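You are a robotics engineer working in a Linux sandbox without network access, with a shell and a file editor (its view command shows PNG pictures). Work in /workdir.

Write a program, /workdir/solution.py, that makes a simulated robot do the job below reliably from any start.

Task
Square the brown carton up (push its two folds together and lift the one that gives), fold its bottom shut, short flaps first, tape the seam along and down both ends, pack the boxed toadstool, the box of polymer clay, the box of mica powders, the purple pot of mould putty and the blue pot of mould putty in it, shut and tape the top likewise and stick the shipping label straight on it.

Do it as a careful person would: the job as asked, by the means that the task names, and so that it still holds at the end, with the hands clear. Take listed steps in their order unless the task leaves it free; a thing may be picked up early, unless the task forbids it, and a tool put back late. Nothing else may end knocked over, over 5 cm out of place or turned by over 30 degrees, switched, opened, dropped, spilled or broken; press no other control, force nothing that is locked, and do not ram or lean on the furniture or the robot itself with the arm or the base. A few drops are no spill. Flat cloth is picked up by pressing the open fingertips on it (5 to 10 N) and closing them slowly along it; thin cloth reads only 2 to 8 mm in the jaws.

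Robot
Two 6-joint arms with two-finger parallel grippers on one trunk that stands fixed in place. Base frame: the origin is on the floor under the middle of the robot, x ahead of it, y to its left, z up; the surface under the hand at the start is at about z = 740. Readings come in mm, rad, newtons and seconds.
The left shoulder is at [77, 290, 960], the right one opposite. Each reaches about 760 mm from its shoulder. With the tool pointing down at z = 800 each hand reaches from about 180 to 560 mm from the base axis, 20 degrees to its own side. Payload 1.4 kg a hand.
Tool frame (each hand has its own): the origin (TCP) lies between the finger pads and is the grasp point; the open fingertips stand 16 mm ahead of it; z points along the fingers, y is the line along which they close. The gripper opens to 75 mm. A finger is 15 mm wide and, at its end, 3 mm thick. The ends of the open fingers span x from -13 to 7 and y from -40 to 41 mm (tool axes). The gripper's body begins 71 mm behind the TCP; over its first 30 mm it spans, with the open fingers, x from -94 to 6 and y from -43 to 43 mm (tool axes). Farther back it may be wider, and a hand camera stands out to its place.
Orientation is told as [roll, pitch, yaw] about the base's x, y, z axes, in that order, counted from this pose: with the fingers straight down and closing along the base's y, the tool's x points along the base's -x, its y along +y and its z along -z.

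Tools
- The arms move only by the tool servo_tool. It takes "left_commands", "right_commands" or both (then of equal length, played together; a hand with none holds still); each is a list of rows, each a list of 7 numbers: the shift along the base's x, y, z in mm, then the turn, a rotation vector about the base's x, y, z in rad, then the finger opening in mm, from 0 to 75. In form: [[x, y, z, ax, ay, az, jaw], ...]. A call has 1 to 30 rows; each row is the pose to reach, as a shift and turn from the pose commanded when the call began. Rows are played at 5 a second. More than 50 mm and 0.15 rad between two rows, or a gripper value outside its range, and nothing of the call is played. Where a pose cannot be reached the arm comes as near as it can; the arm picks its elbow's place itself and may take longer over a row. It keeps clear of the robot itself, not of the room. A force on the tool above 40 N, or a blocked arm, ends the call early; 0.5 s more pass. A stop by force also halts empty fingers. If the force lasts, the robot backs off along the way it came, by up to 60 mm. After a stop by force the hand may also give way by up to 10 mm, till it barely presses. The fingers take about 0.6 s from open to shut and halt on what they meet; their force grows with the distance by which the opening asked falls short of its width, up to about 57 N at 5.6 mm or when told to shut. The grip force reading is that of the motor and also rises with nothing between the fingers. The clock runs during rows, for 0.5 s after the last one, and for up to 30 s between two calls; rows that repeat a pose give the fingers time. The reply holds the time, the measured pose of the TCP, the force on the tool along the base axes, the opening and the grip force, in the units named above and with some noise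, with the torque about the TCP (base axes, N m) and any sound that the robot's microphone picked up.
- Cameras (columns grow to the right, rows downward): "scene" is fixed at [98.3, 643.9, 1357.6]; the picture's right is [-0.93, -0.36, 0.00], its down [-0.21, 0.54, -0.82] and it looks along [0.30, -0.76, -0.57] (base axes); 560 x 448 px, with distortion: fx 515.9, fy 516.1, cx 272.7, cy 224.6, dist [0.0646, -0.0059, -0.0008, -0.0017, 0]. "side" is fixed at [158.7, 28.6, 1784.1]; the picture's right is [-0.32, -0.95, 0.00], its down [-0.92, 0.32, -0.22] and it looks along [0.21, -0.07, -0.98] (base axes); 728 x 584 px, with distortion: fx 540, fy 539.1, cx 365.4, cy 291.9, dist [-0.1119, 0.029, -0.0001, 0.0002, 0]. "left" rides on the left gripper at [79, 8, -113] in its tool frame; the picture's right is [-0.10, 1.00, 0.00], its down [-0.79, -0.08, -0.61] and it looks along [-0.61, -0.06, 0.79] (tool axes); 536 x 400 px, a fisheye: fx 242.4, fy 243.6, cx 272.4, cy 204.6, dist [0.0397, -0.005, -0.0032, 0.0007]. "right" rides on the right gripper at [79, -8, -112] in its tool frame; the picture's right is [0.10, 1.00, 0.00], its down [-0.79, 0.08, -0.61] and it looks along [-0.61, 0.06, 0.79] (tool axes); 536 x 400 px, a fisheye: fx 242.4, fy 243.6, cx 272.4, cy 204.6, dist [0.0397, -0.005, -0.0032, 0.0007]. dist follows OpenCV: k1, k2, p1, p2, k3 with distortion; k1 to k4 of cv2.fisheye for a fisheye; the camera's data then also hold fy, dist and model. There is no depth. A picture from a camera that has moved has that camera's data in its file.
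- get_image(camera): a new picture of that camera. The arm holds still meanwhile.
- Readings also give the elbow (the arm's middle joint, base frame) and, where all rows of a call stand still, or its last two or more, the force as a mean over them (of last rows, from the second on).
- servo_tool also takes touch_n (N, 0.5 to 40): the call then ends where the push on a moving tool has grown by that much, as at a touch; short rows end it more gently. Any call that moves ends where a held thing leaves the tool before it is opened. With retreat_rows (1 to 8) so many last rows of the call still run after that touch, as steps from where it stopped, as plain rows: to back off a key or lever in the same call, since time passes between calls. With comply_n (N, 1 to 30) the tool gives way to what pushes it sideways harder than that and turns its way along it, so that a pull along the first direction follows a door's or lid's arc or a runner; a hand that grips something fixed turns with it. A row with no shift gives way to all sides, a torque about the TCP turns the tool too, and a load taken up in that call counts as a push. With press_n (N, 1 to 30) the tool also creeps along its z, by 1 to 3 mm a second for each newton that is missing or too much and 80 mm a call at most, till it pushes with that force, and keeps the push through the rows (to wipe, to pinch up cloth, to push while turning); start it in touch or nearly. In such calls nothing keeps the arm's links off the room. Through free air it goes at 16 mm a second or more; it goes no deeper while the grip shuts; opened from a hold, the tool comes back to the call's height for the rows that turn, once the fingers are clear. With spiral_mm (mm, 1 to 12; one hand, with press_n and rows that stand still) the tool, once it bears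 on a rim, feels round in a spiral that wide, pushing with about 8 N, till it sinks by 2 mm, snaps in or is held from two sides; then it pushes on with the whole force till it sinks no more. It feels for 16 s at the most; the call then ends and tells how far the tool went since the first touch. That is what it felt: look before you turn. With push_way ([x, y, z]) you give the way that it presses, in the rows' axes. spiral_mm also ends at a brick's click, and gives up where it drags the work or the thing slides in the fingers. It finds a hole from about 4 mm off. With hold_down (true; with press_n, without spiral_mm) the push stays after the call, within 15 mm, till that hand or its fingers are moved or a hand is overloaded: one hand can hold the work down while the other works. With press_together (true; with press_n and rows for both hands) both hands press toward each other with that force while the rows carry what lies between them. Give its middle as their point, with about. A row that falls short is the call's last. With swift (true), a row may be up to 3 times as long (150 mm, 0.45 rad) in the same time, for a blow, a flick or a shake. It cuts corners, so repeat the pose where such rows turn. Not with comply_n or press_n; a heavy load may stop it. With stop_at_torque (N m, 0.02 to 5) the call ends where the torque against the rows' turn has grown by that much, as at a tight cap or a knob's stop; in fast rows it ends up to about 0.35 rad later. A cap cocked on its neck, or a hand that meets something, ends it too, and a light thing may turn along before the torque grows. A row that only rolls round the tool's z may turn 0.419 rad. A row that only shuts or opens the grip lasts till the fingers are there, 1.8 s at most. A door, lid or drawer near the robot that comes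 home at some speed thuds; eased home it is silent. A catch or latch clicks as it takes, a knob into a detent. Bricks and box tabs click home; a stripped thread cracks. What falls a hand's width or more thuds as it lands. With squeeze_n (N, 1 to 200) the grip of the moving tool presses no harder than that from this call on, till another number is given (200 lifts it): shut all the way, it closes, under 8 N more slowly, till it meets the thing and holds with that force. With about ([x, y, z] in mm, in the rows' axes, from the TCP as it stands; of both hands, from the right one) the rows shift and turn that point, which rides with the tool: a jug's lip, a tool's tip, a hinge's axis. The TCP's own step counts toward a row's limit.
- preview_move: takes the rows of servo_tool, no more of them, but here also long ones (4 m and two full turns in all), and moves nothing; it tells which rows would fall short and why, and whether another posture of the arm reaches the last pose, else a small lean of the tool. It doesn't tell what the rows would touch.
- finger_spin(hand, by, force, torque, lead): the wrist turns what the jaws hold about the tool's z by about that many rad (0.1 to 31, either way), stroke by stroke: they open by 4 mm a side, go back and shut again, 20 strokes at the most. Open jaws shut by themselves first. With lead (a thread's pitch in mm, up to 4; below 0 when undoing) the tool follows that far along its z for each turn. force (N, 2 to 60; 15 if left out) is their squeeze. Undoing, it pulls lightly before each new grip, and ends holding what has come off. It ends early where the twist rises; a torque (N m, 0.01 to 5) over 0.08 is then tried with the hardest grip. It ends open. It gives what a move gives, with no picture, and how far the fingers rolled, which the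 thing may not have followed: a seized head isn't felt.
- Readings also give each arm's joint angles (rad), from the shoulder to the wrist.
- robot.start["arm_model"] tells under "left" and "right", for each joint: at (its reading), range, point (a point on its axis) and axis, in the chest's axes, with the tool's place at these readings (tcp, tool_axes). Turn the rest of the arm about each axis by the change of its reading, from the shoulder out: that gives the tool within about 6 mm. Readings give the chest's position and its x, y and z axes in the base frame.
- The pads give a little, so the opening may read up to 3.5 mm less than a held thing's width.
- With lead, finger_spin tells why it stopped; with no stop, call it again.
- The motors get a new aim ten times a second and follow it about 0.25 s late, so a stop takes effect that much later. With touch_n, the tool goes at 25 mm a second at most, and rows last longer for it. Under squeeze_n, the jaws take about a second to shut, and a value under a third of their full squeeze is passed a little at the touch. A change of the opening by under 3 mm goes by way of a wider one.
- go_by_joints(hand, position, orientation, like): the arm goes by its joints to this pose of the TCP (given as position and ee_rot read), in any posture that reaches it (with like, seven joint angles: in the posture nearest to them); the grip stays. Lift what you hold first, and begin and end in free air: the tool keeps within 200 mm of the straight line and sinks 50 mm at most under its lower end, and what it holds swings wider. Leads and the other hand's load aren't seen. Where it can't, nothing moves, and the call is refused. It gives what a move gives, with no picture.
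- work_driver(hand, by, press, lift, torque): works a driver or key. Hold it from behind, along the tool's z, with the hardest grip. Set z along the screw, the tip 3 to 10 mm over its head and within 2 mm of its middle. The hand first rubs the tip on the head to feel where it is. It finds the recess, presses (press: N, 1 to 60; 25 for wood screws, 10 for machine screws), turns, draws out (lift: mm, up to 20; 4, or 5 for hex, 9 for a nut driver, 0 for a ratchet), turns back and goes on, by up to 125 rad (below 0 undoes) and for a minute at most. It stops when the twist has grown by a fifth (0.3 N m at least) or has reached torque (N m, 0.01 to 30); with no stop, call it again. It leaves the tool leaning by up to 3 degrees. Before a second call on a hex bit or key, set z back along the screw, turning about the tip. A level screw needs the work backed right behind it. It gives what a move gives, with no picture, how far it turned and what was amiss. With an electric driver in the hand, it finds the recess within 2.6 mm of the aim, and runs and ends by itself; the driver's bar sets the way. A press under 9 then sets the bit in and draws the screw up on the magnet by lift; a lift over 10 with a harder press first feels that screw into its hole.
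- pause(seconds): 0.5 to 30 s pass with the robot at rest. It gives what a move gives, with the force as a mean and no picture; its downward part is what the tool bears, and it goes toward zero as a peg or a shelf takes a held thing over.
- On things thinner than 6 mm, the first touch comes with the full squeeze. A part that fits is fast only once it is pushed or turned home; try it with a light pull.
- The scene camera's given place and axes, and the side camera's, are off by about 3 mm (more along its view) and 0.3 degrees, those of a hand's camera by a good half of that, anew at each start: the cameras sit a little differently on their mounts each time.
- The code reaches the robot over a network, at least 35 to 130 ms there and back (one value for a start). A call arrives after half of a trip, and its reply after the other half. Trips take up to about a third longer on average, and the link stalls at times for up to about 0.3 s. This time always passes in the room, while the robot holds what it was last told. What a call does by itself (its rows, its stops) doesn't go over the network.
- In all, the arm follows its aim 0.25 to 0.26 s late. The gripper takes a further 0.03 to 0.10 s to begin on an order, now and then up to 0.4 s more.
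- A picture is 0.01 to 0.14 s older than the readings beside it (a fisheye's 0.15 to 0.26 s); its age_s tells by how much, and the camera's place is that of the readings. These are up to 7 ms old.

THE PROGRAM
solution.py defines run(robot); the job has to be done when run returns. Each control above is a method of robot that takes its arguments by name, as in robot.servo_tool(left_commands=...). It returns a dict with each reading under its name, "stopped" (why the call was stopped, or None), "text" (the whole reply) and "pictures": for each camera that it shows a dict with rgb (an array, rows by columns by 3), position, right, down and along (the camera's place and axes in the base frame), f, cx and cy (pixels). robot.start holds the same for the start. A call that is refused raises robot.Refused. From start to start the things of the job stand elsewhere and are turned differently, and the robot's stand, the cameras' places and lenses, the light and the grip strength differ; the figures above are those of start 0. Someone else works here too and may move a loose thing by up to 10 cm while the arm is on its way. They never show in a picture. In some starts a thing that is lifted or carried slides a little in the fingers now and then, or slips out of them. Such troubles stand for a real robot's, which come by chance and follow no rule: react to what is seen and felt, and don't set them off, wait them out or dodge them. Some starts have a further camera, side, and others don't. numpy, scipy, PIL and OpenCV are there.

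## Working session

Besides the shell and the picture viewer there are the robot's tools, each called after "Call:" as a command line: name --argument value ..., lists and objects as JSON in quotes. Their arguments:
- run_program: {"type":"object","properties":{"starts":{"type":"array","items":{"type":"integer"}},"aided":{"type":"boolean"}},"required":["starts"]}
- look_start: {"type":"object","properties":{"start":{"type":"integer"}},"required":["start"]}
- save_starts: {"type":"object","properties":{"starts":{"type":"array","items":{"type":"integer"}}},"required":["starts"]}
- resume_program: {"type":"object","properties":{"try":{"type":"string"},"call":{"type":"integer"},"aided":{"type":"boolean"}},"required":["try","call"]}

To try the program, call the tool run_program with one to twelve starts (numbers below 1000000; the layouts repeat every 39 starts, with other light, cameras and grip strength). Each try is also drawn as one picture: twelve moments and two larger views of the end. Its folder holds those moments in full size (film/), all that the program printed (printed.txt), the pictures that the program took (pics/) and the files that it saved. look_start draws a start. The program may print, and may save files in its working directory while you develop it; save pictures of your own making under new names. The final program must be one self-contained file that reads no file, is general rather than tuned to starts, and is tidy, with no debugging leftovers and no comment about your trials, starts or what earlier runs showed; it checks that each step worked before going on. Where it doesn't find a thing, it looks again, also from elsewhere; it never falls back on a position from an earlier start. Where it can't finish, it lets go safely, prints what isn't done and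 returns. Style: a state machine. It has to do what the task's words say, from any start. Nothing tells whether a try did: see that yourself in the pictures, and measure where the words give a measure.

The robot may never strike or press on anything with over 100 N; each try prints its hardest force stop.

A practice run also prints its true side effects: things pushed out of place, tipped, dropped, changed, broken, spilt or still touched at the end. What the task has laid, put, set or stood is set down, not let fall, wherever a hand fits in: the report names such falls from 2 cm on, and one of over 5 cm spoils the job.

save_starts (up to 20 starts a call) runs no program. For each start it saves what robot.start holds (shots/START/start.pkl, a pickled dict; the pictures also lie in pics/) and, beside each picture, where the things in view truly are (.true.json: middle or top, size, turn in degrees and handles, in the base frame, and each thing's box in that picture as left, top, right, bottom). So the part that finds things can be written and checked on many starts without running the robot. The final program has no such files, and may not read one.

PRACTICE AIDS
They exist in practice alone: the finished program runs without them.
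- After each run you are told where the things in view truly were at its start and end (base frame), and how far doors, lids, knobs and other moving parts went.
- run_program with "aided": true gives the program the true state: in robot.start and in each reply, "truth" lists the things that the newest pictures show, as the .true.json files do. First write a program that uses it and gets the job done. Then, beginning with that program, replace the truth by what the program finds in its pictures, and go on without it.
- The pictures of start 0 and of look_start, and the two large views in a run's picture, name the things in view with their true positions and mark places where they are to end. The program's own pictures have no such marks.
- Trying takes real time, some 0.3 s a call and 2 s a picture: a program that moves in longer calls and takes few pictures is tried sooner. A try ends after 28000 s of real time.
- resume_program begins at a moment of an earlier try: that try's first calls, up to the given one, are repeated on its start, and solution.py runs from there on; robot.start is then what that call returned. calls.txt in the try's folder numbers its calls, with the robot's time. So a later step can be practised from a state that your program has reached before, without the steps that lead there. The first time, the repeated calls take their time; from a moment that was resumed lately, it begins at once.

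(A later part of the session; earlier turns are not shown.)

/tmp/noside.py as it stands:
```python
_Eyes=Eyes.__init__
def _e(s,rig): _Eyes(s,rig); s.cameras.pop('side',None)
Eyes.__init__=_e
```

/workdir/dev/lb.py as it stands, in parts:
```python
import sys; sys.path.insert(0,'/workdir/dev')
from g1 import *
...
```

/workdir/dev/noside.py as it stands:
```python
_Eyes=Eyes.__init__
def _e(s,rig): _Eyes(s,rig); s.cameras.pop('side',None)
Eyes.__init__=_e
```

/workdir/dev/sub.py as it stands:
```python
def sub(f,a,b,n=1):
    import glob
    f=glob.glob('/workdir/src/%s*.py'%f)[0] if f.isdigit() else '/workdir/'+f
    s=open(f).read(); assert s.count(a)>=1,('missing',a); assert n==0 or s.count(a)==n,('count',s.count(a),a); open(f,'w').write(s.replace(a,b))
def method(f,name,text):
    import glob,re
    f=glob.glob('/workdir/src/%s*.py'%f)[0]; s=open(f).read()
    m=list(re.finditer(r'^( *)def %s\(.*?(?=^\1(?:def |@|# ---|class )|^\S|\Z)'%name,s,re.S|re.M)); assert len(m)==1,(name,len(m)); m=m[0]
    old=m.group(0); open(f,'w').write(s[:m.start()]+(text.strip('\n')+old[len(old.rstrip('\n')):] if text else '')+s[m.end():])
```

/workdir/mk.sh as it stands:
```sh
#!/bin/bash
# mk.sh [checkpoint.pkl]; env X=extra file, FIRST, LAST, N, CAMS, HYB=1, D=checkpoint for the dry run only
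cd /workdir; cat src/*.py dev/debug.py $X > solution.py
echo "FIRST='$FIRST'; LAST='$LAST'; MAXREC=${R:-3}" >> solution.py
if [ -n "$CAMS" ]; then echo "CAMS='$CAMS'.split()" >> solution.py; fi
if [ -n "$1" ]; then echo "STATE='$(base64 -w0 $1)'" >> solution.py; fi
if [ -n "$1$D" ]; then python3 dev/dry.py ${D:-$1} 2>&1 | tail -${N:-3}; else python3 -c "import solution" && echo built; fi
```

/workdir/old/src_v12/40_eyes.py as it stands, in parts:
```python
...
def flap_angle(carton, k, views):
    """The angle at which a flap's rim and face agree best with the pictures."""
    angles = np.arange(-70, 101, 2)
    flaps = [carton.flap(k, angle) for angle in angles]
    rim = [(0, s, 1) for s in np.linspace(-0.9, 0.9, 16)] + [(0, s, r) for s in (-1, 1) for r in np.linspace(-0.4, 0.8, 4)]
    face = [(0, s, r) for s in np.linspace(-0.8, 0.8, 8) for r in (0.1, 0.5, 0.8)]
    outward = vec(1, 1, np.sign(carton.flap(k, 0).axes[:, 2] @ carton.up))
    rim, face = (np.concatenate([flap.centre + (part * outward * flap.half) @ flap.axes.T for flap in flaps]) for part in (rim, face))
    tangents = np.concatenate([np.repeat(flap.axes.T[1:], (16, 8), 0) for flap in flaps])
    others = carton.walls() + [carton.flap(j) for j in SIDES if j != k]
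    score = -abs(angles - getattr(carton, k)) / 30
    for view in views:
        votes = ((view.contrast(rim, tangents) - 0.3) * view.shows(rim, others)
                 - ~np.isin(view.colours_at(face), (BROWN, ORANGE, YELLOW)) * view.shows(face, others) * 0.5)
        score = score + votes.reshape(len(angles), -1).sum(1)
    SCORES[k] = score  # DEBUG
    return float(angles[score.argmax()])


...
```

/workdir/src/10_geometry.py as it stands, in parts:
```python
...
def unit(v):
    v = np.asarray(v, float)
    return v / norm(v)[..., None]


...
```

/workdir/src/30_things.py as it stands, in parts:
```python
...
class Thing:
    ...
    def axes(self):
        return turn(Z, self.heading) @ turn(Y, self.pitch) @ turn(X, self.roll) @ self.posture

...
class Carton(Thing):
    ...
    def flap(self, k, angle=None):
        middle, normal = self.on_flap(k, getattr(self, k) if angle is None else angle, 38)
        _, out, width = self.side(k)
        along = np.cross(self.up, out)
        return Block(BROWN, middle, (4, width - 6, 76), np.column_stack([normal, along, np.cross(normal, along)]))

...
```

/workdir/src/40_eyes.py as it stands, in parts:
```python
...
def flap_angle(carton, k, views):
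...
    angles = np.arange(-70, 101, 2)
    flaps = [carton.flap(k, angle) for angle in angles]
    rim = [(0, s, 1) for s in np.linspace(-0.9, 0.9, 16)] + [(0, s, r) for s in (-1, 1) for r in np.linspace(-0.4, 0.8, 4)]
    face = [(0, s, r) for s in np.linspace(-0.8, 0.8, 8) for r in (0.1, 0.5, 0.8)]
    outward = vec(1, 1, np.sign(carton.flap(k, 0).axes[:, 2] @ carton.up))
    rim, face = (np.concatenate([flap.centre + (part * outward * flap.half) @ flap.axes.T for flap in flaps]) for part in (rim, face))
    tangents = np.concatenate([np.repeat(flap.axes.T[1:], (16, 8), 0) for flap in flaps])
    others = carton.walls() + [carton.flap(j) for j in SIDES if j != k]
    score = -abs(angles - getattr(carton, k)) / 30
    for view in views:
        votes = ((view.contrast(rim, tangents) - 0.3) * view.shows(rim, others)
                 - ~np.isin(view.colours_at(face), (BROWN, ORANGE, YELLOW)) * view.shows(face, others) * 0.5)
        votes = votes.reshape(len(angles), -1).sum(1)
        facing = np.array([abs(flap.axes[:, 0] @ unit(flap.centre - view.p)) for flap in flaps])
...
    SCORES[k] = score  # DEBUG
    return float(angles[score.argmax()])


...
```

```bash
cd /workdir && grep -n "votes.reshape" src/40_eyes.py; cat > /tmp/e.py <<'E'
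import sys; sys.path.insert(0,'/workdir/dev')
from sub import *
sub('40','''        score = score + votes.reshape(len(angles), -1).sum(1)
''','''        votes = votes.reshape(len(angles), -1).sum(1)
        facing = np.array([abs(flap.axes[:, 0] @ unit(flap.centre - view.p)) for flap in flaps])
        score = score + np.minimum(votes, votes * np.minimum(10 * facing, 1) ** 2)
''')
sub('40','''    """The angle at which a flap's rim and face agree best with the pictures."""''','''    """The angle at which a flap's rim and face agree best with the pictures. Edge on, the hinge would pass for the rim."""''')
E
python3 /tmp/e.py; cat all.sh; ./mk.sh; time ./all.sh 2>&1 | tail -24 | cut -c1-220
```

```text
254:        score = score + votes.reshape(len(angles), -1).sum(1)
#!/bin/bash
# dry run on synthetic layouts (env A, B: globs)
cd /workdir; ./mk.sh >/dev/null; python3 dev/syn.py >/dev/null 2>&1; python3 dev/dry.py syn/${A:-0?}.pkl > /tmp/d0.txt 2>&1 & python3 dev/dry.py syn/${B:-1?}.pkl > /tmp/d1.txt 2>&1; wait
cat /tmp/d0.txt /tmp/d1.txt | grep -v -E "^CK|box|pot of|park|in hand|The job|^time" | tr -s ' ' | tr '\n' ';' | sed -E 's/== syn\//\n/g; s/.pkl//g; s/tight //g; s/fold_long_flaps/long/g; s/ 1[0-9]{3}| 2[0-9]{3}//g' | cut -c1-200
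built

00; long left 0.03; long left -0.31; label 0.45 40 21 -1 r270(380,-150,125)c89[90,90,90,90];
01; long left 0.06; long left -0.30; label 0.49 35 13 -1 r270(480,-70,139)c89[90,90,90,90];
02; long left 0.13; long left -0.08; label 1.03 -40 21 1 r270(480,-90,137)c89[90,90,90,90];
03; long left 0.00; long left -0.31; label 1.04 -30 21 1 r270(430,-100,133)c89[90,90,90,90];
04; long left 0.00; long left -0.31; label 0.68 -25 29 1 r270(430,-100,133)c89[90,90,90,90];
05; long left 0.00; long left -0.31; label 0.51 40 9 -1 r270(430,-100,133)c89[90,90,90,90];
06; long left 0.22; long left -0.30; label 1.01 40 21 -1 r270(380,-190,123)c89[90,90,90,90];
07; long left 0.19; long left -0.28; label 0.40 -25 29 1 r270(410,-140,129)c89[90,90,90,90];
08; long left 0.00; long left -0.31; label 0.66 -25 21 1 r270(430,-100,133)c89[90,90,90,90];
09; long left 0.00; long left -0.31; label 0.64 45 13 -1 r270(430,-100,133)c89[90,90,90,90];
10; long left 0.00; long left -0.31; label 0.69 -25 29 1 r270(430,-100,133)c89[90,90,90,90];
11; long left 0.10; long left -0.29; label 0.75 35 9 -1 r270(480,-80,138)c89[90,90,90,90];
12; long left 0.00; long left -0.31; label 0.78 40 21 -1 r270(430,-100,133)c89[90,90,90,90];
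13; long left 0.09; long left -0.29; label -0.21 75 21 -1 r270(470,-70,138)c89[90,90,90,90]; label 0.79 60 21 -1 r270(457,-18,138)c89[90,90,90,90]; label 1.01 45 21 -1 r270(447,24,138)c89[90,90,90,90]
14; long left 0.00; long left -0.31; label 0.71 45 21 -1 r270(430,-100,133)c89[90,90,90,90];
15; label 0.47 45 9 -1 r270(470,-220,128)c89[90,90,90,90];
16; long left 0.00; long left -0.31; label 0.71 45 21 -1 r270(430,-100,133)c89[90,90,90,90];
17; long left 0.25; long left -0.29; label 0.86 -25 29 1 r270(370,-210,121)c89[90,90,90,90];
18; long left 0.09; long left -0.29; label 0.63 -25 29 1 r270(430,-130,131)c89[90,90,90,90];
19; long left 0.17; long left -0.28; label 0.64 -45 9 1 r270(470,-90,136)c89[90,90,90,90];
real	6m47.335s
user	12m22.381s
sys	0m7.979s
```

```bash
cd /workdir && cp -r src old/src_v13 && R=20 X=dev/noside.py ./mk.sh
```

```text
built
```

Call:
run_program --starts '[117,130,122,126,128,151,153,152,132,134,136,140]'

```text
start 117: the program ran to its end; ended at 1410 s after 770 calls; force stops 0; side effects: none; picture: runs/092_start117/film.png
truly, at the start (base frame, mm): brown carton middle [304.0, -113.0, 742.0], turned -85.0 degrees; boxed toadstool middle [444.0, 34.0, 761.0], turned -29.0 degrees; brown carton inside top [260.0, -116.0, 818.0], turned -85.0 degrees; box of polymer clay middle [561.0, 48.0, 757.0], turned -9.0 degrees; box of mica powders middle [473.0, 170.0, 756.0], turned 106.0 degrees; pot of mould putty middle [385.0, 164.0, 761.0], turned 79.0 degrees; pot of mould putty middle [298.0, 50.0, 761.0], turned 152.0 degrees; shipping label middle [606.0, -346.0, 815.0], turned -109.0 degrees; brown carton back wall middle [316.0, -262.0, 751.0], turned to 178.0 degrees (shut 90.0, open 0.0); brown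 carton left wall middle [302.0, -83.0, 748.0], turned to 2.0 degrees (shut 90.0, open 0.0); brown carton front bottom flap middle [216.0, -120.0, 742.0], turned to 0.0 degrees (shut 90.0, open 0.0); brown carton back bottom flap middle [228.0, -269.0, 751.0], turned to 0.0 degrees (shut 90.0, open 0.0); brown carton left bottom flap middle [217.0, -90.0, 748.0], turned to 0.0 degrees (shut 90.0, open 0.0); brown carton left top flap middle [386.0, -76.0, 748.0], turned to 0.0 degrees (shut 90.0, open 0.0); brown carton right wall middle [319.0, -292.0, 744.0], turned to 2.0 degrees (shut 90.0, open 0.0); brown carton front top flap middle [393.0, -106.0, 742.0], turned to 0.0 degrees (shut 90.0, open 0.0)
truly, at the end (base frame, mm): brown carton middle [445.0, -124.0, 792.0], turned -58.0 degrees; boxed toadstool middle [383.0, -239.0, 768.0], turned -53.0 degrees; box of polymer clay middle [443.0, -206.0, 764.0], turned -50.0 degrees; pot of mould putty middle [407.0, -144.0, 764.0], turned 70.0 degrees; pot of mould putty middle [375.0, -93.0, 768.0], turned -159.0 degrees; shipping label middle [408.0, -149.0, 845.0], turned -147.0 degrees; brown carton right top flap middle [416.0, -225.0, 839.0], turned to 89.8 degrees (shut 90.0, open 0.0); brown carton right wall middle [436.0, -257.0, 792.0], turned to 88.3 degrees (shut 90.0, open 0.0); brown carton back top flap middle [349.0, -188.0, 843.0], turned to 89.9 degrees (shut 90.0, open 0.0); brown carton left top flap middle [345.0, -107.0, 839.0], turned to 89.8 degrees (shut 90.0, open 0.0); brown carton front top flap middle [412.0, -144.0, 843.0], turned to 90.1 degrees (shut 90.0, open 0.0); brown carton back wall middle [316.0, -208.0, 792.0], turned to 91.7 degrees (shut 90.0, open 0.0); brown carton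 left wall middle [324.0, -75.0, 792.0], turned to 88.3 degrees (shut 90.0, open 0.0); red tape gun middle [372.0, -520.0, 769.0], turned 10.0 degrees; label feeder middle [631.0, -354.0, 777.0], turned -109.0 degrees; brown carton back bottom flap middle [349.0, -188.0, 742.0], turned to 90.0 degrees (shut 90.0, open 0.0)
truly, parts that move: brown carton back wall turns from 90 (shut) to 0 (open) degrees: 178 at the start, 45 to 178 on the way, 91.7 at the end; brown carton left wall turns from 90 (shut) to 0 (open) degrees: 2 at the start, 2 to 135 on the way, 88.3 at the end; brown carton front bottom flap turns from 90 (shut) to 0 (open) degrees: 0 at the start, -3 to 90.3 on the way, 90 at the end; brown carton back bottom flap turns from 90 (shut) to 0 (open) degrees: 0 at the start, -22.1 to 90.3 on the way, 90 at the end; brown carton left bottom flap turns from 90 (shut) to 0 (open) degrees: 0 at the start, 0 to 147.7 on the way, 89.7 at the end; brown carton left top flap turns from 90 (shut) to 0 (open) degrees: 0 at the start, -12.7 to 130 on the way, 89.8 at the end; brown carton right wall turns from 90 (shut) to 0 (open) degrees: 2 at the start, 2 to 135 on the way, 88.3 at the end; brown carton front top flap turns from 90 (shut) to 0 (open) degrees: 0 at the start, -10.5 to 90.3 on the way, 90.1 at the end

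start 130: the program ran to its end; ended at 1868 s after 1096 calls; force stops 0; side effects: none; picture: runs/092_start130/film.png
truly, at the start (base frame, mm): boxed toadstool middle [523.0, 158.0, 761.0], turned 6.0 degrees; brown carton inside top [478.0, 1.0, 818.0], turned -104.0 degrees; box of polymer clay middle [652.0, 173.0, 757.0], turned 32.0 degrees; box of mica powders middle [511.0, 277.0, 756.0], turned -39.0 degrees; pot of mould putty middle [412.0, 246.0, 761.0], turned -110.0 degrees; pot of mould putty middle [395.0, 355.0, 761.0], turned -168.0 degrees; shipping label middle [712.0, -186.0, 815.0], turned -120.0 degrees; brown carton back bottom flap middle [400.0, -134.0, 751.0], turned to 0.0 degrees (shut 90.0, open 0.0); brown carton right bottom flap middle [396.0, -164.0, 744.0], turned to -0.0 degrees (shut 90.0, open 0.0); brown carton front bottom flap middle [435.0, 12.0, 742.0], turned to 0.0 degrees (shut 90.0, open 0.0); brown carton left bottom flap middle [446.0, 40.0, 748.0], turned to 0.0 degrees (shut 90.0, open 0.0); brown carton back wall middle [486.0, -155.0, 751.0], turned to 178.0 degrees (shut 90.0, open 0.0); brown carton right wall middle [479.0, -184.0, 744.0], turned to 2.0 degrees (shut 90.0, open 0.0); brown carton left wall middle [528.0, 20.0, 748.0], turned to 2.0 degrees (shut 90.0, open 0.0); brown carton back top flap middle [572.0, -176.0, 751.0], turned to 0.0 degrees (shut 90.0, open 0.0); brown carton right top flap middle [561.0, -204.0, 744.0], turned to -0.0 degrees (shut 90.0, open 0.0)
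truly, at the end (base frame, mm): brown carton middle [522.0, 48.0, 792.0], turned -45.0 degrees; boxed toadstool middle [486.0, -70.0, 768.0], turned -44.0 degrees; brown carton inside top [468.0, -6.0, 748.0], turned -45.0 degrees; box of polymer clay middle [544.0, -27.0, 764.0], turned -44.0 degrees; box of mica powders middle [416.0, 12.0, 763.0], turned -46.0 degrees; pot of mould putty middle [490.0, 28.0, 766.0], turned 170.0 degrees; shipping label middle [487.0, 15.0, 845.0], turned -135.0 degrees; brown carton right top flap middle [517.0, -56.0, 839.0], turned to 89.7 degrees (shut 90.0, open 0.0); brown carton back top flap middle [442.0, -35.0, 843.0], turned to 90.0 degrees (shut 90.0, open 0.0); brown carton right wall middle [544.0, -83.0, 792.0], turned to 88.8 degrees (shut 90.0, open 0.0); brown carton left top flap middle [421.0, 43.0, 839.0], turned to 89.7 degrees (shut 90.0, open 0.0); brown carton front top flap middle [495.0, 22.0, 843.0], turned to 90.0 degrees (shut 90.0, open 0.0); brown carton back wall middle [415.0, -62.0, 792.0], turned to 91.2 degrees (shut 90.0, open 0.0); red tape gun middle [465.0, -335.0, 769.0], turned -1.0 degrees; brown carton left wall middle [393.0, 69.0, 792.0], turned to 88.8 degrees (shut 90.0, open 0.0); brown carton back bottom flap middle [442.0, -35.0, 742.0], turned to 90.0 degrees (shut 90.0, open 0.0)
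truly, parts that move: brown carton back bottom flap turns from 90 (shut) to 0 (open) degrees: 0 at the start, -18 to 90.3 on the way, 90 at the end; brown carton right bottom flap turns from 90 (shut) to 0 (open) degrees: -0 at the start, -0 to 142.4 on the way, 89.7 at the end; brown carton front bottom flap turns from 90 (shut) to 0 (open) degrees: 0 at the start, -2.7 to 90.3 on the way, 90 at the end; brown carton left bottom flap turns from 90 (shut) to 0 (open) degrees: 0 at the start, 0 to 153.4 on the way, 89.7 at the end; brown carton back wall turns from 90 (shut) to 0 (open) degrees: 178 at the start, 45 to 178 on the way, 91.2 at the end; brown carton right wall turns from 90 (shut) to 0 (open) degrees: 2 at the start, 2 to 135 on the way, 88.8 at the end; brown carton left wall turns from 90 (shut) to 0 (open) degrees: 2 at the start, 2 to 135 on the way, 88.8 at the end; brown carton back top flap turns from 90 (shut) to 0 (open) degrees: 0 at the start, -6.2 to 90.3 on the way, 90 at the end

start 122: the program ran to its end; ended at 1568 s after 797 calls; force stops 0; side effects: none; picture: runs/092_start122/film.png
truly, at the start (base frame, mm): brown carton middle [444.0, -36.0, 742.0], turned -78.0 degrees; boxed toadstool middle [385.0, 163.0, 761.0], turned 111.0 degrees; brown carton inside top [400.0, -45.0, 818.0], turned -78.0 degrees; box of polymer clay middle [360.0, 264.0, 757.0], turned 131.0 degrees; box of mica powders middle [536.0, 164.0, 756.0], turned -78.0 degrees; pot of mould putty middle [513.0, 282.0, 761.0], turned 98.0 degrees; pot of mould putty middle [272.0, 195.0, 761.0], turned 169.0 degrees; shipping label middle [664.0, -318.0, 815.0], turned -96.0 degrees; brown carton front bottom flap middle [357.0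, -54.0, 742.0], turned to 0.0 degrees (shut 90.0, open 0.0); brown carton left bottom flap middle [355.0, -24.0, 748.0], turned to 0.0 degrees (shut 90.0, open 0.0); brown carton back bottom flap middle [387.0, -201.0, 751.0], turned to 0.0 degrees (shut 90.0, open 0.0); brown carton left wall middle [438.0, -7.0, 748.0], turned to 2.0 degrees (shut 90.0, open 0.0); brown carton right bottom flap middle [397.0, -230.0, 744.0], turned to -0.0 degrees (shut 90.0, open 0.0); brown carton back wall middle [474.0, -183.0, 751.0], turned to 178.0 degrees (shut 90.0, open 0.0); brown carton left top flap middle [521.0, 10.0, 748.0], turned to 0.0 degrees (shut 90.0, open 0.0); brown carton front top flap middle [531.0, -18.0, 742.0], turned to 0.0 degrees (shut 90.0, open 0.0)
truly, at the end (base frame, mm): brown carton middle [485.0, -53.0, 792.0], turned -50.0 degrees; boxed toadstool middle [438.0, -170.0, 768.0], turned 129.0 degrees; brown carton inside top [426.0, -102.0, 748.0], turned -50.0 degrees; box of polymer clay middle [497.0, -127.0, 764.0], turned 134.0 degrees; box of mica powders middle [372.0, -84.0, 763.0], turned 135.0 degrees; pot of mould putty middle [453.0, -74.0, 766.0], turned 147.0 degrees; pot of mould putty middle [411.0, -30.0, 768.0], turned -151.0 degrees; shipping label middle [450.0, -80.0, 845.0], turned -140.0 degrees; brown carton left top flap middle [383.0, -50.0, 839.0], turned to 89.8 degrees (shut 90.0, open 0.0); brown carton front top flap middle [455.0, -77.0, 843.0], turned to 90.1 degrees (shut 90.0, open 0.0); red tape gun middle [437.0, -371.0, 769.0], turned 7.0 degrees; brown carton back top flap middle [397.0, -128.0, 843.0], turned to 89.9 degrees (shut 90.0, open 0.0); brown carton left wall middle [358.0, -21.0, 792.0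], turned to 89.2 degrees (shut 90.0, open 0.0); brown carton right top flap middle [470.0, -155.0, 839.0], turned to 89.8 degrees (shut 90.0, open 0.0); brown carton right wall middle [495.0, -185.0, 792.0], turned to 89.2 degrees (shut 90.0, open 0.0); brown carton left bottom flap middle [383.0, -50.0, 745.0], turned to 89.7 degrees (shut 90.0, open 0.0)
truly, parts that move: brown carton front bottom flap turns from 90 (shut) to 0 (open) degrees: 0 at the start, -4.1 to 90.3 on the way, 90 at the end; brown carton left bottom flap turns from 90 (shut) to 0 (open) degrees: 0 at the start, 0 to 154 on the way, 89.7 at the end; brown carton back bottom flap turns from 90 (shut) to 0 (open) degrees: 0 at the start, -20.4 to 90.3 on the way, 90 at the end; brown carton left wall turns from 90 (shut) to 0 (open) degrees: 2 at the start, 2 to 135 on the way, 89.2 at the end; brown carton right bottom flap turns from 90 (shut) to 0 (open) degrees: -0 at the start, -2.2 to 138.4 on the way, 89.7 at the end; brown carton back wall turns from 90 (shut) to 0 (open) degrees: 178 at the start, 45 to 178 on the way, 90.8 at the end; brown carton left top flap turns from 90 (shut) to 0 (open) degrees: 0 at the start, -8.5 to 130 on the way, 89.8 at the end; brown carton front top flap turns from 90 (shut) to 0 (open) degrees: 0 at the start, -9.5 to 90.3 on the way, 90.1 at the end

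start 126: the program ran to its end; ended at 415 s after 235 calls; force stops 0; side effects: none; picture: runs/092_start126/film.png
truly, at the start (base frame, mm): brown carton middle [383.0, -53.0, 742.0], turned -87.0 degrees; boxed toadstool middle [448.0, 262.0, 761.0], turned 85.0 degrees; brown carton inside top [339.0, -55.0, 818.0], turned -87.0 degrees; box of polymer clay middle [533.0, 253.0, 757.0], turned 92.0 degrees; box of mica powders middle [514.0, 154.0, 756.0], turned -89.0 degrees; pot of mould putty middle [313.0, 126.0, 761.0], turned 2.0 degrees; pot of mould putty middle [294.0, 224.0, 761.0], turned -163.0 degrees; shipping label middle [663.0, -246.0, 815.0], turned -99.0 degrees; brown carton front bottom flap middle [294.0, -58.0, 742.0], turned to 0.0 degrees (shut 90.0, open 0.0); brown carton left bottom flap middle [297.0, -27.0, 748.0], turned to 0.0 degrees (shut 90.0, open 0.0); brown carton left wall middle [381.0, -23.0, 748.0], turned to 2.0 degrees (shut 90.0, open 0.0); brown carton back bottom flap middle [303.0, -207.0, 751.0], turned to 0.0 degrees (shut 90.0, open 0.0); brown carton back wall middle [391.0, -203.0, 751.0], turned to 178.0 degrees (shut 90.0, open 0.0); brown carton left top flap middle [466.0, -18.0, 748.0], turned to 0.0 degrees (shut 90.0, open 0.0); brown carton front top flap middle [472.0, -48.0, 742.0], turned to 0.0 degrees (shut 90.0, open 0.0); brown carton back top flap middle [480.0, -198.0, 751.0], turned to 0.0 degrees (shut 90.0, open 0.0)
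truly, at the end (base frame, mm): brown carton middle [383.0, -53.0, 742.0], turned -87.0 degrees; boxed toadstool middle [448.0, 262.0, 761.0], turned 85.0 degrees; brown carton inside top [339.0, -55.0, 818.0], turned -87.0 degrees; box of polymer clay middle [533.0, 253.0, 757.0], turned 92.0 degrees; box of mica powders middle [514.0, 154.0, 756.0], turned -89.0 degrees; pot of mould putty middle [313.0, 126.0, 761.0], turned 2.0 degrees; pot of mould putty middle [294.0, 224.0, 761.0], turned -163.0 degrees; shipping label middle [663.0, -246.0, 815.0], turned -99.0 degrees; red tape gun middle [365.0, -391.0, 769.0], turned 27.0 degrees; brown carton right bottom flap middle [308.0, -237.0, 744.0], turned to -0.0 degrees (shut 90.0, open 0.0); brown carton back bottom flap middle [303.0, -207.0, 751.0], turned to 0.0 degrees (shut 90.0, open 0.0); brown carton back wall middle [391.0, -203.0, 751.0], turned to 178.0 degrees (shut 90.0, open 0.0); short wall middle [495.0, -725.0, 785.0], turned -90.0 degrees
truly, parts that move: brown carton front bottom flap turns from 90 (shut) to 0 (open) degrees: 0 at the start, 0 to 0 on the way, 0 at the end; brown carton left bottom flap turns from 90 (shut) to 0 (open) degrees: 0 at the start, 0 to 0 on the way, 0 at the end; brown carton left wall turns from 90 (shut) to 0 (open) degrees: 2 at the start, 2 to 2 on the way, 2 at the end; brown carton back bottom flap turns from 90 (shut) to 0 (open) degrees: 0 at the start, 0 to 0 on the way, 0 at the end; brown carton back wall turns from 90 (shut) to 0 (open) degrees: 178 at the start, 178 to 178 on the way, 178 at the end; brown carton left top flap turns from 90 (shut) to 0 (open) degrees: 0 at the start, 0 to 0 on the way, 0 at the end; brown carton front top flap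 turns from 90 (shut) to 0 (open) degrees: 0 at the start, 0 to 0 on the way, 0 at the end; brown carton back top flap turns from 90 (shut) to 0 (open) degrees: 0 at the start, 0 to 0 on the way, 0 at the end

start 128: the program ran to its end; ended at 1523 s after 795 calls; force stops 0; side effects: none; picture: runs/092_start128/film.png
truly, at the start (base frame, mm): brown carton middle [437.0, -100.0, 742.0], turned -87.0 degrees; boxed toadstool middle [449.0, 125.0, 761.0], turned -159.0 degrees; brown carton inside top [392.0, -103.0, 818.0], turned -87.0 degrees; box of polymer clay middle [515.0, 240.0, 757.0], turned 12.0 degrees; box of mica powders middle [568.0, 77.0, 756.0], turned 156.0 degrees; pot of mould putty middle [617.0, 219.0, 761.0], turned 30.0 degrees; pot of mould putty middle [408.0, 239.0, 761.0], turned 136.0 degrees; shipping label middle [735.0, -402.0, 815.0], turned -98.0 degrees; red tape gun middle [439.0, -498.0, 769.0], turned 5.0 degrees; brown carton right bottom flap middle [362.0, -285.0, 744.0], turned to -0.0 degrees (shut 90.0, open 0.0); brown carton back bottom flap middle [357.0, -255.0, 751.0], turned to 0.0 degrees (shut 90.0, open 0.0); brown carton right wall middle [447.0, -280.0, 744.0], turned to 2.0 degrees (shut 90.0, open 0.0); brown carton back wall middle [445.0, -250.0, 751.0], turned to 178.0 degrees (shut 90.0, open 0.0); brown carton right top flap middle [532.0, -275.0, 744.0], turned to -0.0 degrees (shut 90.0, open 0.0); brown carton back top flap middle [534.0, -245.0, 751.0], turned to 0.0 degrees (shut 90.0, open 0.0); short wall middle [595.0, -775.0, 785.0], turned -90.0 degrees
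truly, at the end (base frame, mm): brown carton middle [543.0, -38.0, 792.0], turned -42.0 degrees; boxed toadstool middle [514.0, -162.0, 768.0], turned 139.0 degrees; brown carton inside top [491.0, -95.0, 748.0], turned -42.0 degrees; box of polymer clay middle [565.0, -109.0, 764.0], turned -40.0 degrees; box of mica powders middle [438.0, -84.0, 763.0], turned -44.0 degrees; pot of mould putty middle [517.0, -68.0, 764.0], turned 116.0 degrees; pot of mould putty middle [468.0, -27.0, 768.0], turned -147.0 degrees; shipping label middle [509.0, -70.0, 845.0], turned -131.0 degrees; brown carton back top flap middle [468.0, -127.0, 843.0], turned to 90.0 degrees (shut 90.0, open 0.0); brown carton right top flap middle [543.0, -144.0, 839.0], turned to 89.9 degrees (shut 90.0, open 0.0); brown carton front top flap middle [517.0, -66.0, 843.0], turned to 90.2 degrees (shut 90.0, open 0.0); brown carton left top flap middle [443.0, -49.0, 839.0], turned to 89.9 degrees (shut 90.0, open 0.0); brown carton back wall middle [443.0, -155.0, 792.0], turned to 92.0 degrees (shut 90.0, open 0.0); brown carton right wall middle [572.0, -169.0, 792.0], turned to 88.0 degrees (shut 90.0, open 0.0); brown carton left wall middle [414.0, -25.0, 792.0], turned to 88.0 degrees (shut 90.0, open 0.0); brown carton right bottom flap middle [543.0, -144.0, 745.0], turned to 89.7 degrees (shut 90.0, open 0.0)
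truly, parts that move: brown carton right bottom flap turns from 90 (shut) to 0 (open) degrees: -0 at the start, -0 to 145 on the way, 89.7 at the end; brown carton back bottom flap turns from 90 (shut) to 0 (open) degrees: 0 at the start, -19.9 to 90.3 on the way, 90 at the end; brown carton right wall turns from 90 (shut) to 0 (open) degrees: 2 at the start, 2 to 135 on the way, 88 at the end; brown carton back wall turns from 90 (shut) to 0 (open) degrees: 178 at the start, 45 to 178 on the way, 92 at the end; brown carton right top flap turns from 90 (shut) to 0 (open) degrees: -0 at the start, -2.3 to 130.2 on the way, 89.9 at the end; brown carton back top flap turns from 90 (shut) to 0 (open) degrees: 0 at the start, -7.7 to 90.3 on the way, 90 at the end; brown carton left bottom flap turns from 90 (shut) to 0 (open) degrees: 0 at the start, 0 to 153.8 on the way, 89.7 at the end; brown carton left wall turns from 90 (shut) to 0 (open) degrees: 2 at the start, 2 to 135 on the way, 88 at the end

start 151: the program ran to its end; ended at 1583 s after 833 calls; force stops 0; side effects: none; picture: runs/092_start151/film.png
truly, at the start (base frame, mm): brown carton middle [355.0, -15.0, 742.0], turned -90.0 degrees; boxed toadstool middle [393.0, 170.0, 761.0], turned 73.0 degrees; brown carton inside top [310.0, -15.0, 818.0], turned -90.0 degrees; box of polymer clay middle [205.0, 271.0, 757.0], turned 159.0 degrees; box of mica powders middle [360.0, 256.0, 756.0], turned -159.0 degrees; pot of mould putty middle [267.0, 145.0, 761.0], turned -128.0 degrees; pot of mould putty middle [461.0, 301.0, 761.0], turned -155.0 degrees; shipping label middle [525.0, -335.0, 815.0], turned -90.0 degrees; red tape gun middle [319.0, -428.0, 769.0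], turned 6.0 degrees; brown carton left wall middle [355.0, 15.0, 748.0], turned to 2.0 degrees (shut 90.0, open 0.0); brown carton left top flap middle [440.0, 15.0, 748.0], turned to 0.0 degrees (shut 90.0, open 0.0); brown carton left bottom flap middle [270.0, 15.0, 748.0], turned to 0.0 degrees (shut 90.0, open 0.0); brown carton right bottom flap middle [270.0, -195.0, 744.0], turned to -0.0 degrees (shut 90.0, open 0.0); brown carton right wall middle [355.0, -195.0, 744.0], turned to 2.0 degrees (shut 90.0, open 0.0); brown carton front top flap middle [444.0, -15.0, 742.0], turned to 0.0 degrees (shut 90.0, open 0.0); brown carton front bottom flap middle [266.0, -15.0, 742.0], turned to 0.0 degrees (shut 90.0, open 0.0)
truly, at the end (base frame, mm): brown carton middle [458.0, -78.0, 792.0], turned -53.0 degrees; boxed toadstool middle [404.0, -193.0, 768.0], turned 127.0 degrees; brown carton inside top [397.0, -125.0, 748.0], turned -53.0 degrees; box of polymer clay middle [466.0, -154.0, 764.0], turned -51.0 degrees; box of mica powders middle [347.0, -104.0, 763.0], turned -54.0 degrees; pot of mould putty middle [387.0, -56.0, 768.0], turned -95.0 degrees; pot of mould putty middle [422.0, -101.0, 764.0], turned 50.0 degrees; shipping label middle [422.0, -106.0, 845.0], turned 38.0 degrees; brown carton right top flap middle [438.0, -181.0, 839.0], turned to 89.8 degrees (shut 90.0, open 0.0); brown carton left top flap middle [356.0, -71.0, 839.0], turned to 89.8 degrees (shut 90.0, open 0.0); brown carton back top flap middle [367.0, -150.0, 843.0], turned to 89.9 degrees (shut 90.0, open 0.0); brown carton front top flap middle [427.0, -101.0, 843.0], turned to 90.2 degrees (shut 90.0, open 0.0); brown carton right wall middle [462.0, -211.0, 792.0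], turned to 88.9 degrees (shut 90.0, open 0.0); brown carton left wall middle [333.0, -41.0, 792.0], turned to 88.9 degrees (shut 90.0, open 0.0); brown carton back wall middle [337.0, -173.0, 792.0], turned to 91.1 degrees (shut 90.0, open 0.0); label feeder middle [551.0, -335.0, 777.0], turned -90.0 degrees
truly, parts that move: brown carton left wall turns from 90 (shut) to 0 (open) degrees: 2 at the start, 2 to 135 on the way, 88.9 at the end; brown carton left top flap turns from 90 (shut) to 0 (open) degrees: 0 at the start, -14.8 to 130 on the way, 89.8 at the end; brown carton left bottom flap turns from 90 (shut) to 0 (open) degrees: 0 at the start, 0 to 155 on the way, 89.7 at the end; brown carton right bottom flap turns from 90 (shut) to 0 (open) degrees: -0 at the start, -0.7 to 130.6 on the way, 89.7 at the end; brown carton right wall turns from 90 (shut) to 0 (open) degrees: 2 at the start, 2 to 135 on the way, 88.9 at the end; brown carton front top flap turns from 90 (shut) to 0 (open) degrees: 0 at the start, -12.7 to 90.3 on the way, 90.2 at the end; brown carton front bottom flap turns from 90 (shut) to 0 (open) degrees: 0 at the start, -2.4 to 90.3 on the way, 90 at the end; brown carton back bottom flap turns from 90 (shut) to 0 (open) degrees: 0 at the start, -21.6 to 90.3 on the way, 90 at the end

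start 153: the program ran to its end; ended at 1691 s after 854 calls; force stops 0; side effects: none; picture: runs/092_start153/film.png
truly, at the start (base frame, mm): brown carton middle [373.0, -182.0, 742.0], turned -87.0 degrees; boxed toadstool middle [483.0, 1.0, 761.0], turned -3.0 degrees; brown carton inside top [329.0, -185.0, 818.0], turned -87.0 degrees; box of polymer clay middle [534.0, 100.0, 757.0], turned -160.0 degrees; box of mica powders middle [612.0, -55.0, 756.0], turned 131.0 degrees; pot of mould putty middle [321.0, 14.0, 761.0], turned -24.0 degrees; pot of mould putty middle [399.0, 102.0, 761.0], turned 14.0 degrees; shipping label middle [693.0, -413.0, 815.0], turned -124.0 degrees; brown carton front bottom flap middle [285.0, -187.0, 742.0], turned to 0.0 degrees (shut 90.0, open 0.0); brown carton left bottom flap middle [287.0, -157.0, 748.0], turned to 0.0 degrees (shut 90.0, open 0.0); brown carton left wall middle [372.0, -152.0, 748.0], turned to 2.0 degrees (shut 90.0, open 0.0); brown carton back bottom flap middle [292.0, -337.0, 751.0], turned to 0.0 degrees (shut 90.0, open 0.0); brown carton back wall middle [381.0, -332.0, 751.0], turned to 178.0 degrees (shut 90.0, open 0.0); brown carton left top flap middle [457.0, -148.0, 748.0], turned to 0.0 degrees (shut 90.0, open 0.0); brown carton front top flap middle [462.0, -178.0, 742.0], turned to 0.0 degrees (shut 90.0, open 0.0); brown carton back top flap middle [469.0, -328.0, 751.0], turned to 0.0 degrees (shut 90.0, open 0.0)
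truly, at the end (base frame, mm): brown carton middle [473.0, -146.0, 792.0], turned -51.0 degrees; boxed toadstool middle [425.0, -262.0, 768.0], turned -55.0 degrees; brown carton inside top [414.0, -195.0, 748.0], turned -51.0 degrees; box of polymer clay middle [485.0, -223.0, 764.0], turned 131.0 degrees; box of mica powders middle [361.0, -177.0, 763.0], turned -46.0 degrees; pot of mould putty middle [401.0, -123.0, 768.0], turned 24.0 degrees; pot of mould putty middle [442.0, -167.0, 764.0], turned -178.0 degrees; shipping label middle [438.0, -172.0, 845.0], turned -141.0 degrees; brown carton right top flap middle [458.0, -250.0, 839.0], turned to 89.8 degrees (shut 90.0, open 0.0); red tape gun middle [399.0, -528.0, 769.0], turned 3.0 degrees; brown carton back top flap middle [386.0, -223.0, 843.0], turned to 89.9 degrees (shut 90.0, open 0.0); brown carton right wall middle [482.0, -279.0, 792.0], turned to 88.2 degrees (shut 90.0, open 0.0); brown carton back wall middle [357.0, -247.0, 792.0], turned to 91.8 degrees (shut 90.0, open 0.0); brown carton left top flap middle [372.0, -143.0, 839.0], turned to 89.8 degrees (shut 90.0, open 0.0); brown carton front top flap middle [443.0, -170.0, 843.0], turned to 90.1 degrees (shut 90.0, open 0.0); brown carton left wall middle [347.0, -114.0, 792.0], turned to 88.2 degrees (shut 90.0, open 0.0)
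truly, parts that move: brown carton front bottom flap turns from 90 (shut) to 0 (open) degrees: 0 at the start, -2.6 to 90.3 on the way, 90 at the end; brown carton left bottom flap turns from 90 (shut) to 0 (open) degrees: 0 at the start, 0 to 154.1 on the way, 89.7 at the end; brown carton left wall turns from 90 (shut) to 0 (open) degrees: 2 at the start, 2 to 135 on the way, 88.2 at the end; brown carton back bottom flap turns from 90 (shut) to 0 (open) degrees: 0 at the start, -20 to 90.3 on the way, 90 at the end; brown carton back wall turns from 90 (shut) to 0 (open) degrees: 178 at the start, 45 to 178 on the way, 91.8 at the end; brown carton left top flap turns from 90 (shut) to 0 (open) degrees: 0 at the start, -11.7 to 130 on the way, 89.8 at the end; brown carton front top flap turns from 90 (shut) to 0 (open) degrees: 0 at the start, -23.8 to 90.3 on the way, 90.1 at the end; brown carton back top flap turns from 90 (shut) to 0 (open) degrees: 0 at the start, -2 to 90.3 on the way, 89.9 at the end

start 152: the program ran to its end; ended at 1559 s after 867 calls; force stops 1, the hardest at 40 N; side effects: none; picture: runs/092_start152/film.png
truly, at the start (base frame, mm): brown carton middle [405.0, -65.0, 742.0], turned -90.0 degrees; boxed toadstool middle [414.0, 155.0, 761.0], turned -103.0 degrees; brown carton inside top [360.0, -65.0, 818.0], turned -90.0 degrees; box of polymer clay middle [492.0, 203.0, 757.0], turned 85.0 degrees; box of mica powders middle [570.0, 126.0, 756.0], turned 69.0 degrees; pot of mould putty middle [245.0, 98.0, 761.0], turned 159.0 degrees; pot of mould putty middle [336.0, 212.0, 761.0], turned -94.0 degrees; shipping label middle [575.0, -385.0, 815.0], turned -90.0 degrees; brown carton back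 bottom flap middle [316.0, -215.0, 751.0], turned to 0.0 degrees (shut 90.0, open 0.0); brown carton front bottom flap middle [316.0, -65.0, 742.0], turned to 0.0 degrees (shut 90.0, open 0.0); brown carton left bottom flap middle [320.0, -35.0, 748.0], turned to 0.0 degrees (shut 90.0, open 0.0); brown carton back wall middle [405.0, -215.0, 751.0], turned to 178.0 degrees (shut 90.0, open 0.0); brown carton left wall middle [405.0, -35.0, 748.0], turned to 2.0 degrees (shut 90.0, open 0.0); brown carton back top flap middle [494.0, -215.0, 751.0], turned to 0.0 degrees (shut 90.0, open 0.0); brown carton front top flap middle [494.0, -65.0, 742.0], turned to 0.0 degrees (shut 90.0, open 0.0); brown carton left top flap middle [490.0, -35.0, 748.0], turned to 0.0 degrees (shut 90.0, open 0.0)
truly, at the end (base frame, mm): brown carton middle [482.0, -62.0, 792.0], turned -49.0 degrees; boxed toadstool middle [442.0, -183.0, 768.0], turned -44.0 degrees; brown carton inside top [424.0, -113.0, 748.0], turned -49.0 degrees; box of mica powders middle [376.0, -101.0, 763.0], turned 128.0 degrees; pot of mould putty middle [412.0, -45.0, 768.0], turned 140.0 degrees; pot of mould putty middle [449.0, -88.0, 764.0], turned -103.0 degrees; shipping label middle [452.0, -93.0, 845.0], turned 41.0 degrees; brown carton left top flap middle [381.0, -62.0, 839.0], turned to 89.8 degrees (shut 90.0, open 0.0); brown carton right top flap middle [470.0, -166.0, 839.0], turned to 89.8 degrees (shut 90.0, open 0.0); brown carton front top flap middle [454.0, -87.0, 843.0], turned to 90.2 degrees (shut 90.0, open 0.0); brown carton back top flap middle [398.0, -141.0, 843.0], turned to 89.9 degrees (shut 90.0, open 0.0); brown carton left wall middle [355.0, -33.0, 792.0], turned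 to 88.5 degrees (shut 90.0, open 0.0); brown carton right wall middle [496.0, -195.0, 792.0], turned to 88.5 degrees (shut 90.0, open 0.0); brown carton back wall middle [369.0, -166.0, 792.0], turned to 91.5 degrees (shut 90.0, open 0.0); brown carton left bottom flap middle [381.0, -62.0, 745.0], turned to 89.7 degrees (shut 90.0, open 0.0); brown carton front bottom flap middle [453.0, -87.0, 742.0], turned to 90.0 degrees (shut 90.0, open 0.0)
truly, parts that move: brown carton back bottom flap turns from 90 (shut) to 0 (open) degrees: 0 at the start, -19.6 to 90.3 on the way, 90 at the end; brown carton front bottom flap turns from 90 (shut) to 0 (open) degrees: 0 at the start, -3.5 to 90.3 on the way, 90 at the end; brown carton left bottom flap turns from 90 (shut) to 0 (open) degrees: 0 at the start, 0 to 153.6 on the way, 89.7 at the end; brown carton back wall turns from 90 (shut) to 0 (open) degrees: 178 at the start, 45 to 178 on the way, 91.5 at the end; brown carton left wall turns from 90 (shut) to 0 (open) degrees: 2 at the start, 2 to 135 on the way, 88.5 at the end; brown carton back top flap turns from 90 (shut) to 0 (open) degrees: 0 at the start, -5.9 to 90.3 on the way, 89.9 at the end; brown carton front top flap turns from 90 (shut) to 0 (open) degrees: 0 at the start, -11.1 to 90.3 on the way, 90.2 at the end; brown carton left top flap turns from 90 (shut) to 0 (open) degrees: 0 at the start, -9.4 to 130 on the way, 89.8 at the end

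start 132: the program ran to its end; ended at 1970 s after 1033 calls; force stops 0; side effects: none; picture: runs/092_start132/film.png
truly, at the start (base frame, mm): brown carton middle [475.0, -181.0, 742.0], turned -71.0 degrees; boxed toadstool middle [504.0, -7.0, 761.0], turned 82.0 degrees; brown carton inside top [432.0, -196.0, 818.0], turned -71.0 degrees; box of polymer clay middle [463.0, 128.0, 757.0], turned -101.0 degrees; box of mica powders middle [607.0, 71.0, 756.0], turned 46.0 degrees; pot of mould putty middle [398.0, -1.0, 761.0], turned 172.0 degrees; pot of mould putty middle [384.0, 81.0, 761.0], turned 177.0 degrees; shipping label middle [703.0, -505.0, 815.0], turned -114.0 degrees; brown carton left bottom flap middle [385.0, -180.0, 748.0], turned to 0.0 degrees (shut 90.0, open 0.0); brown carton front bottom flap middle [390.0, -210.0, 742.0], turned to 0.0 degrees (shut 90.0, open 0.0); brown carton left wall middle [465.0, -153.0, 748.0], turned to 2.0 degrees (shut 90.0, open 0.0); brown carton back bottom flap middle [439.0, -352.0, 751.0], turned to 0.0 degrees (shut 90.0, open 0.0); brown carton back wall middle [523.0, -323.0, 751.0], turned to 178.0 degrees (shut 90.0, open 0.0); brown carton left top flap middle [545.0, -126.0, 748.0], turned to 0.0 degrees (shut 90.0, open 0.0); brown carton front top flap middle [559.0, -153.0, 742.0], turned to 0.0 degrees (shut 90.0, open 0.0); brown carton back top flap middle [607.0, -295.0, 751.0], turned to 0.0 degrees (shut 90.0, open 0.0)
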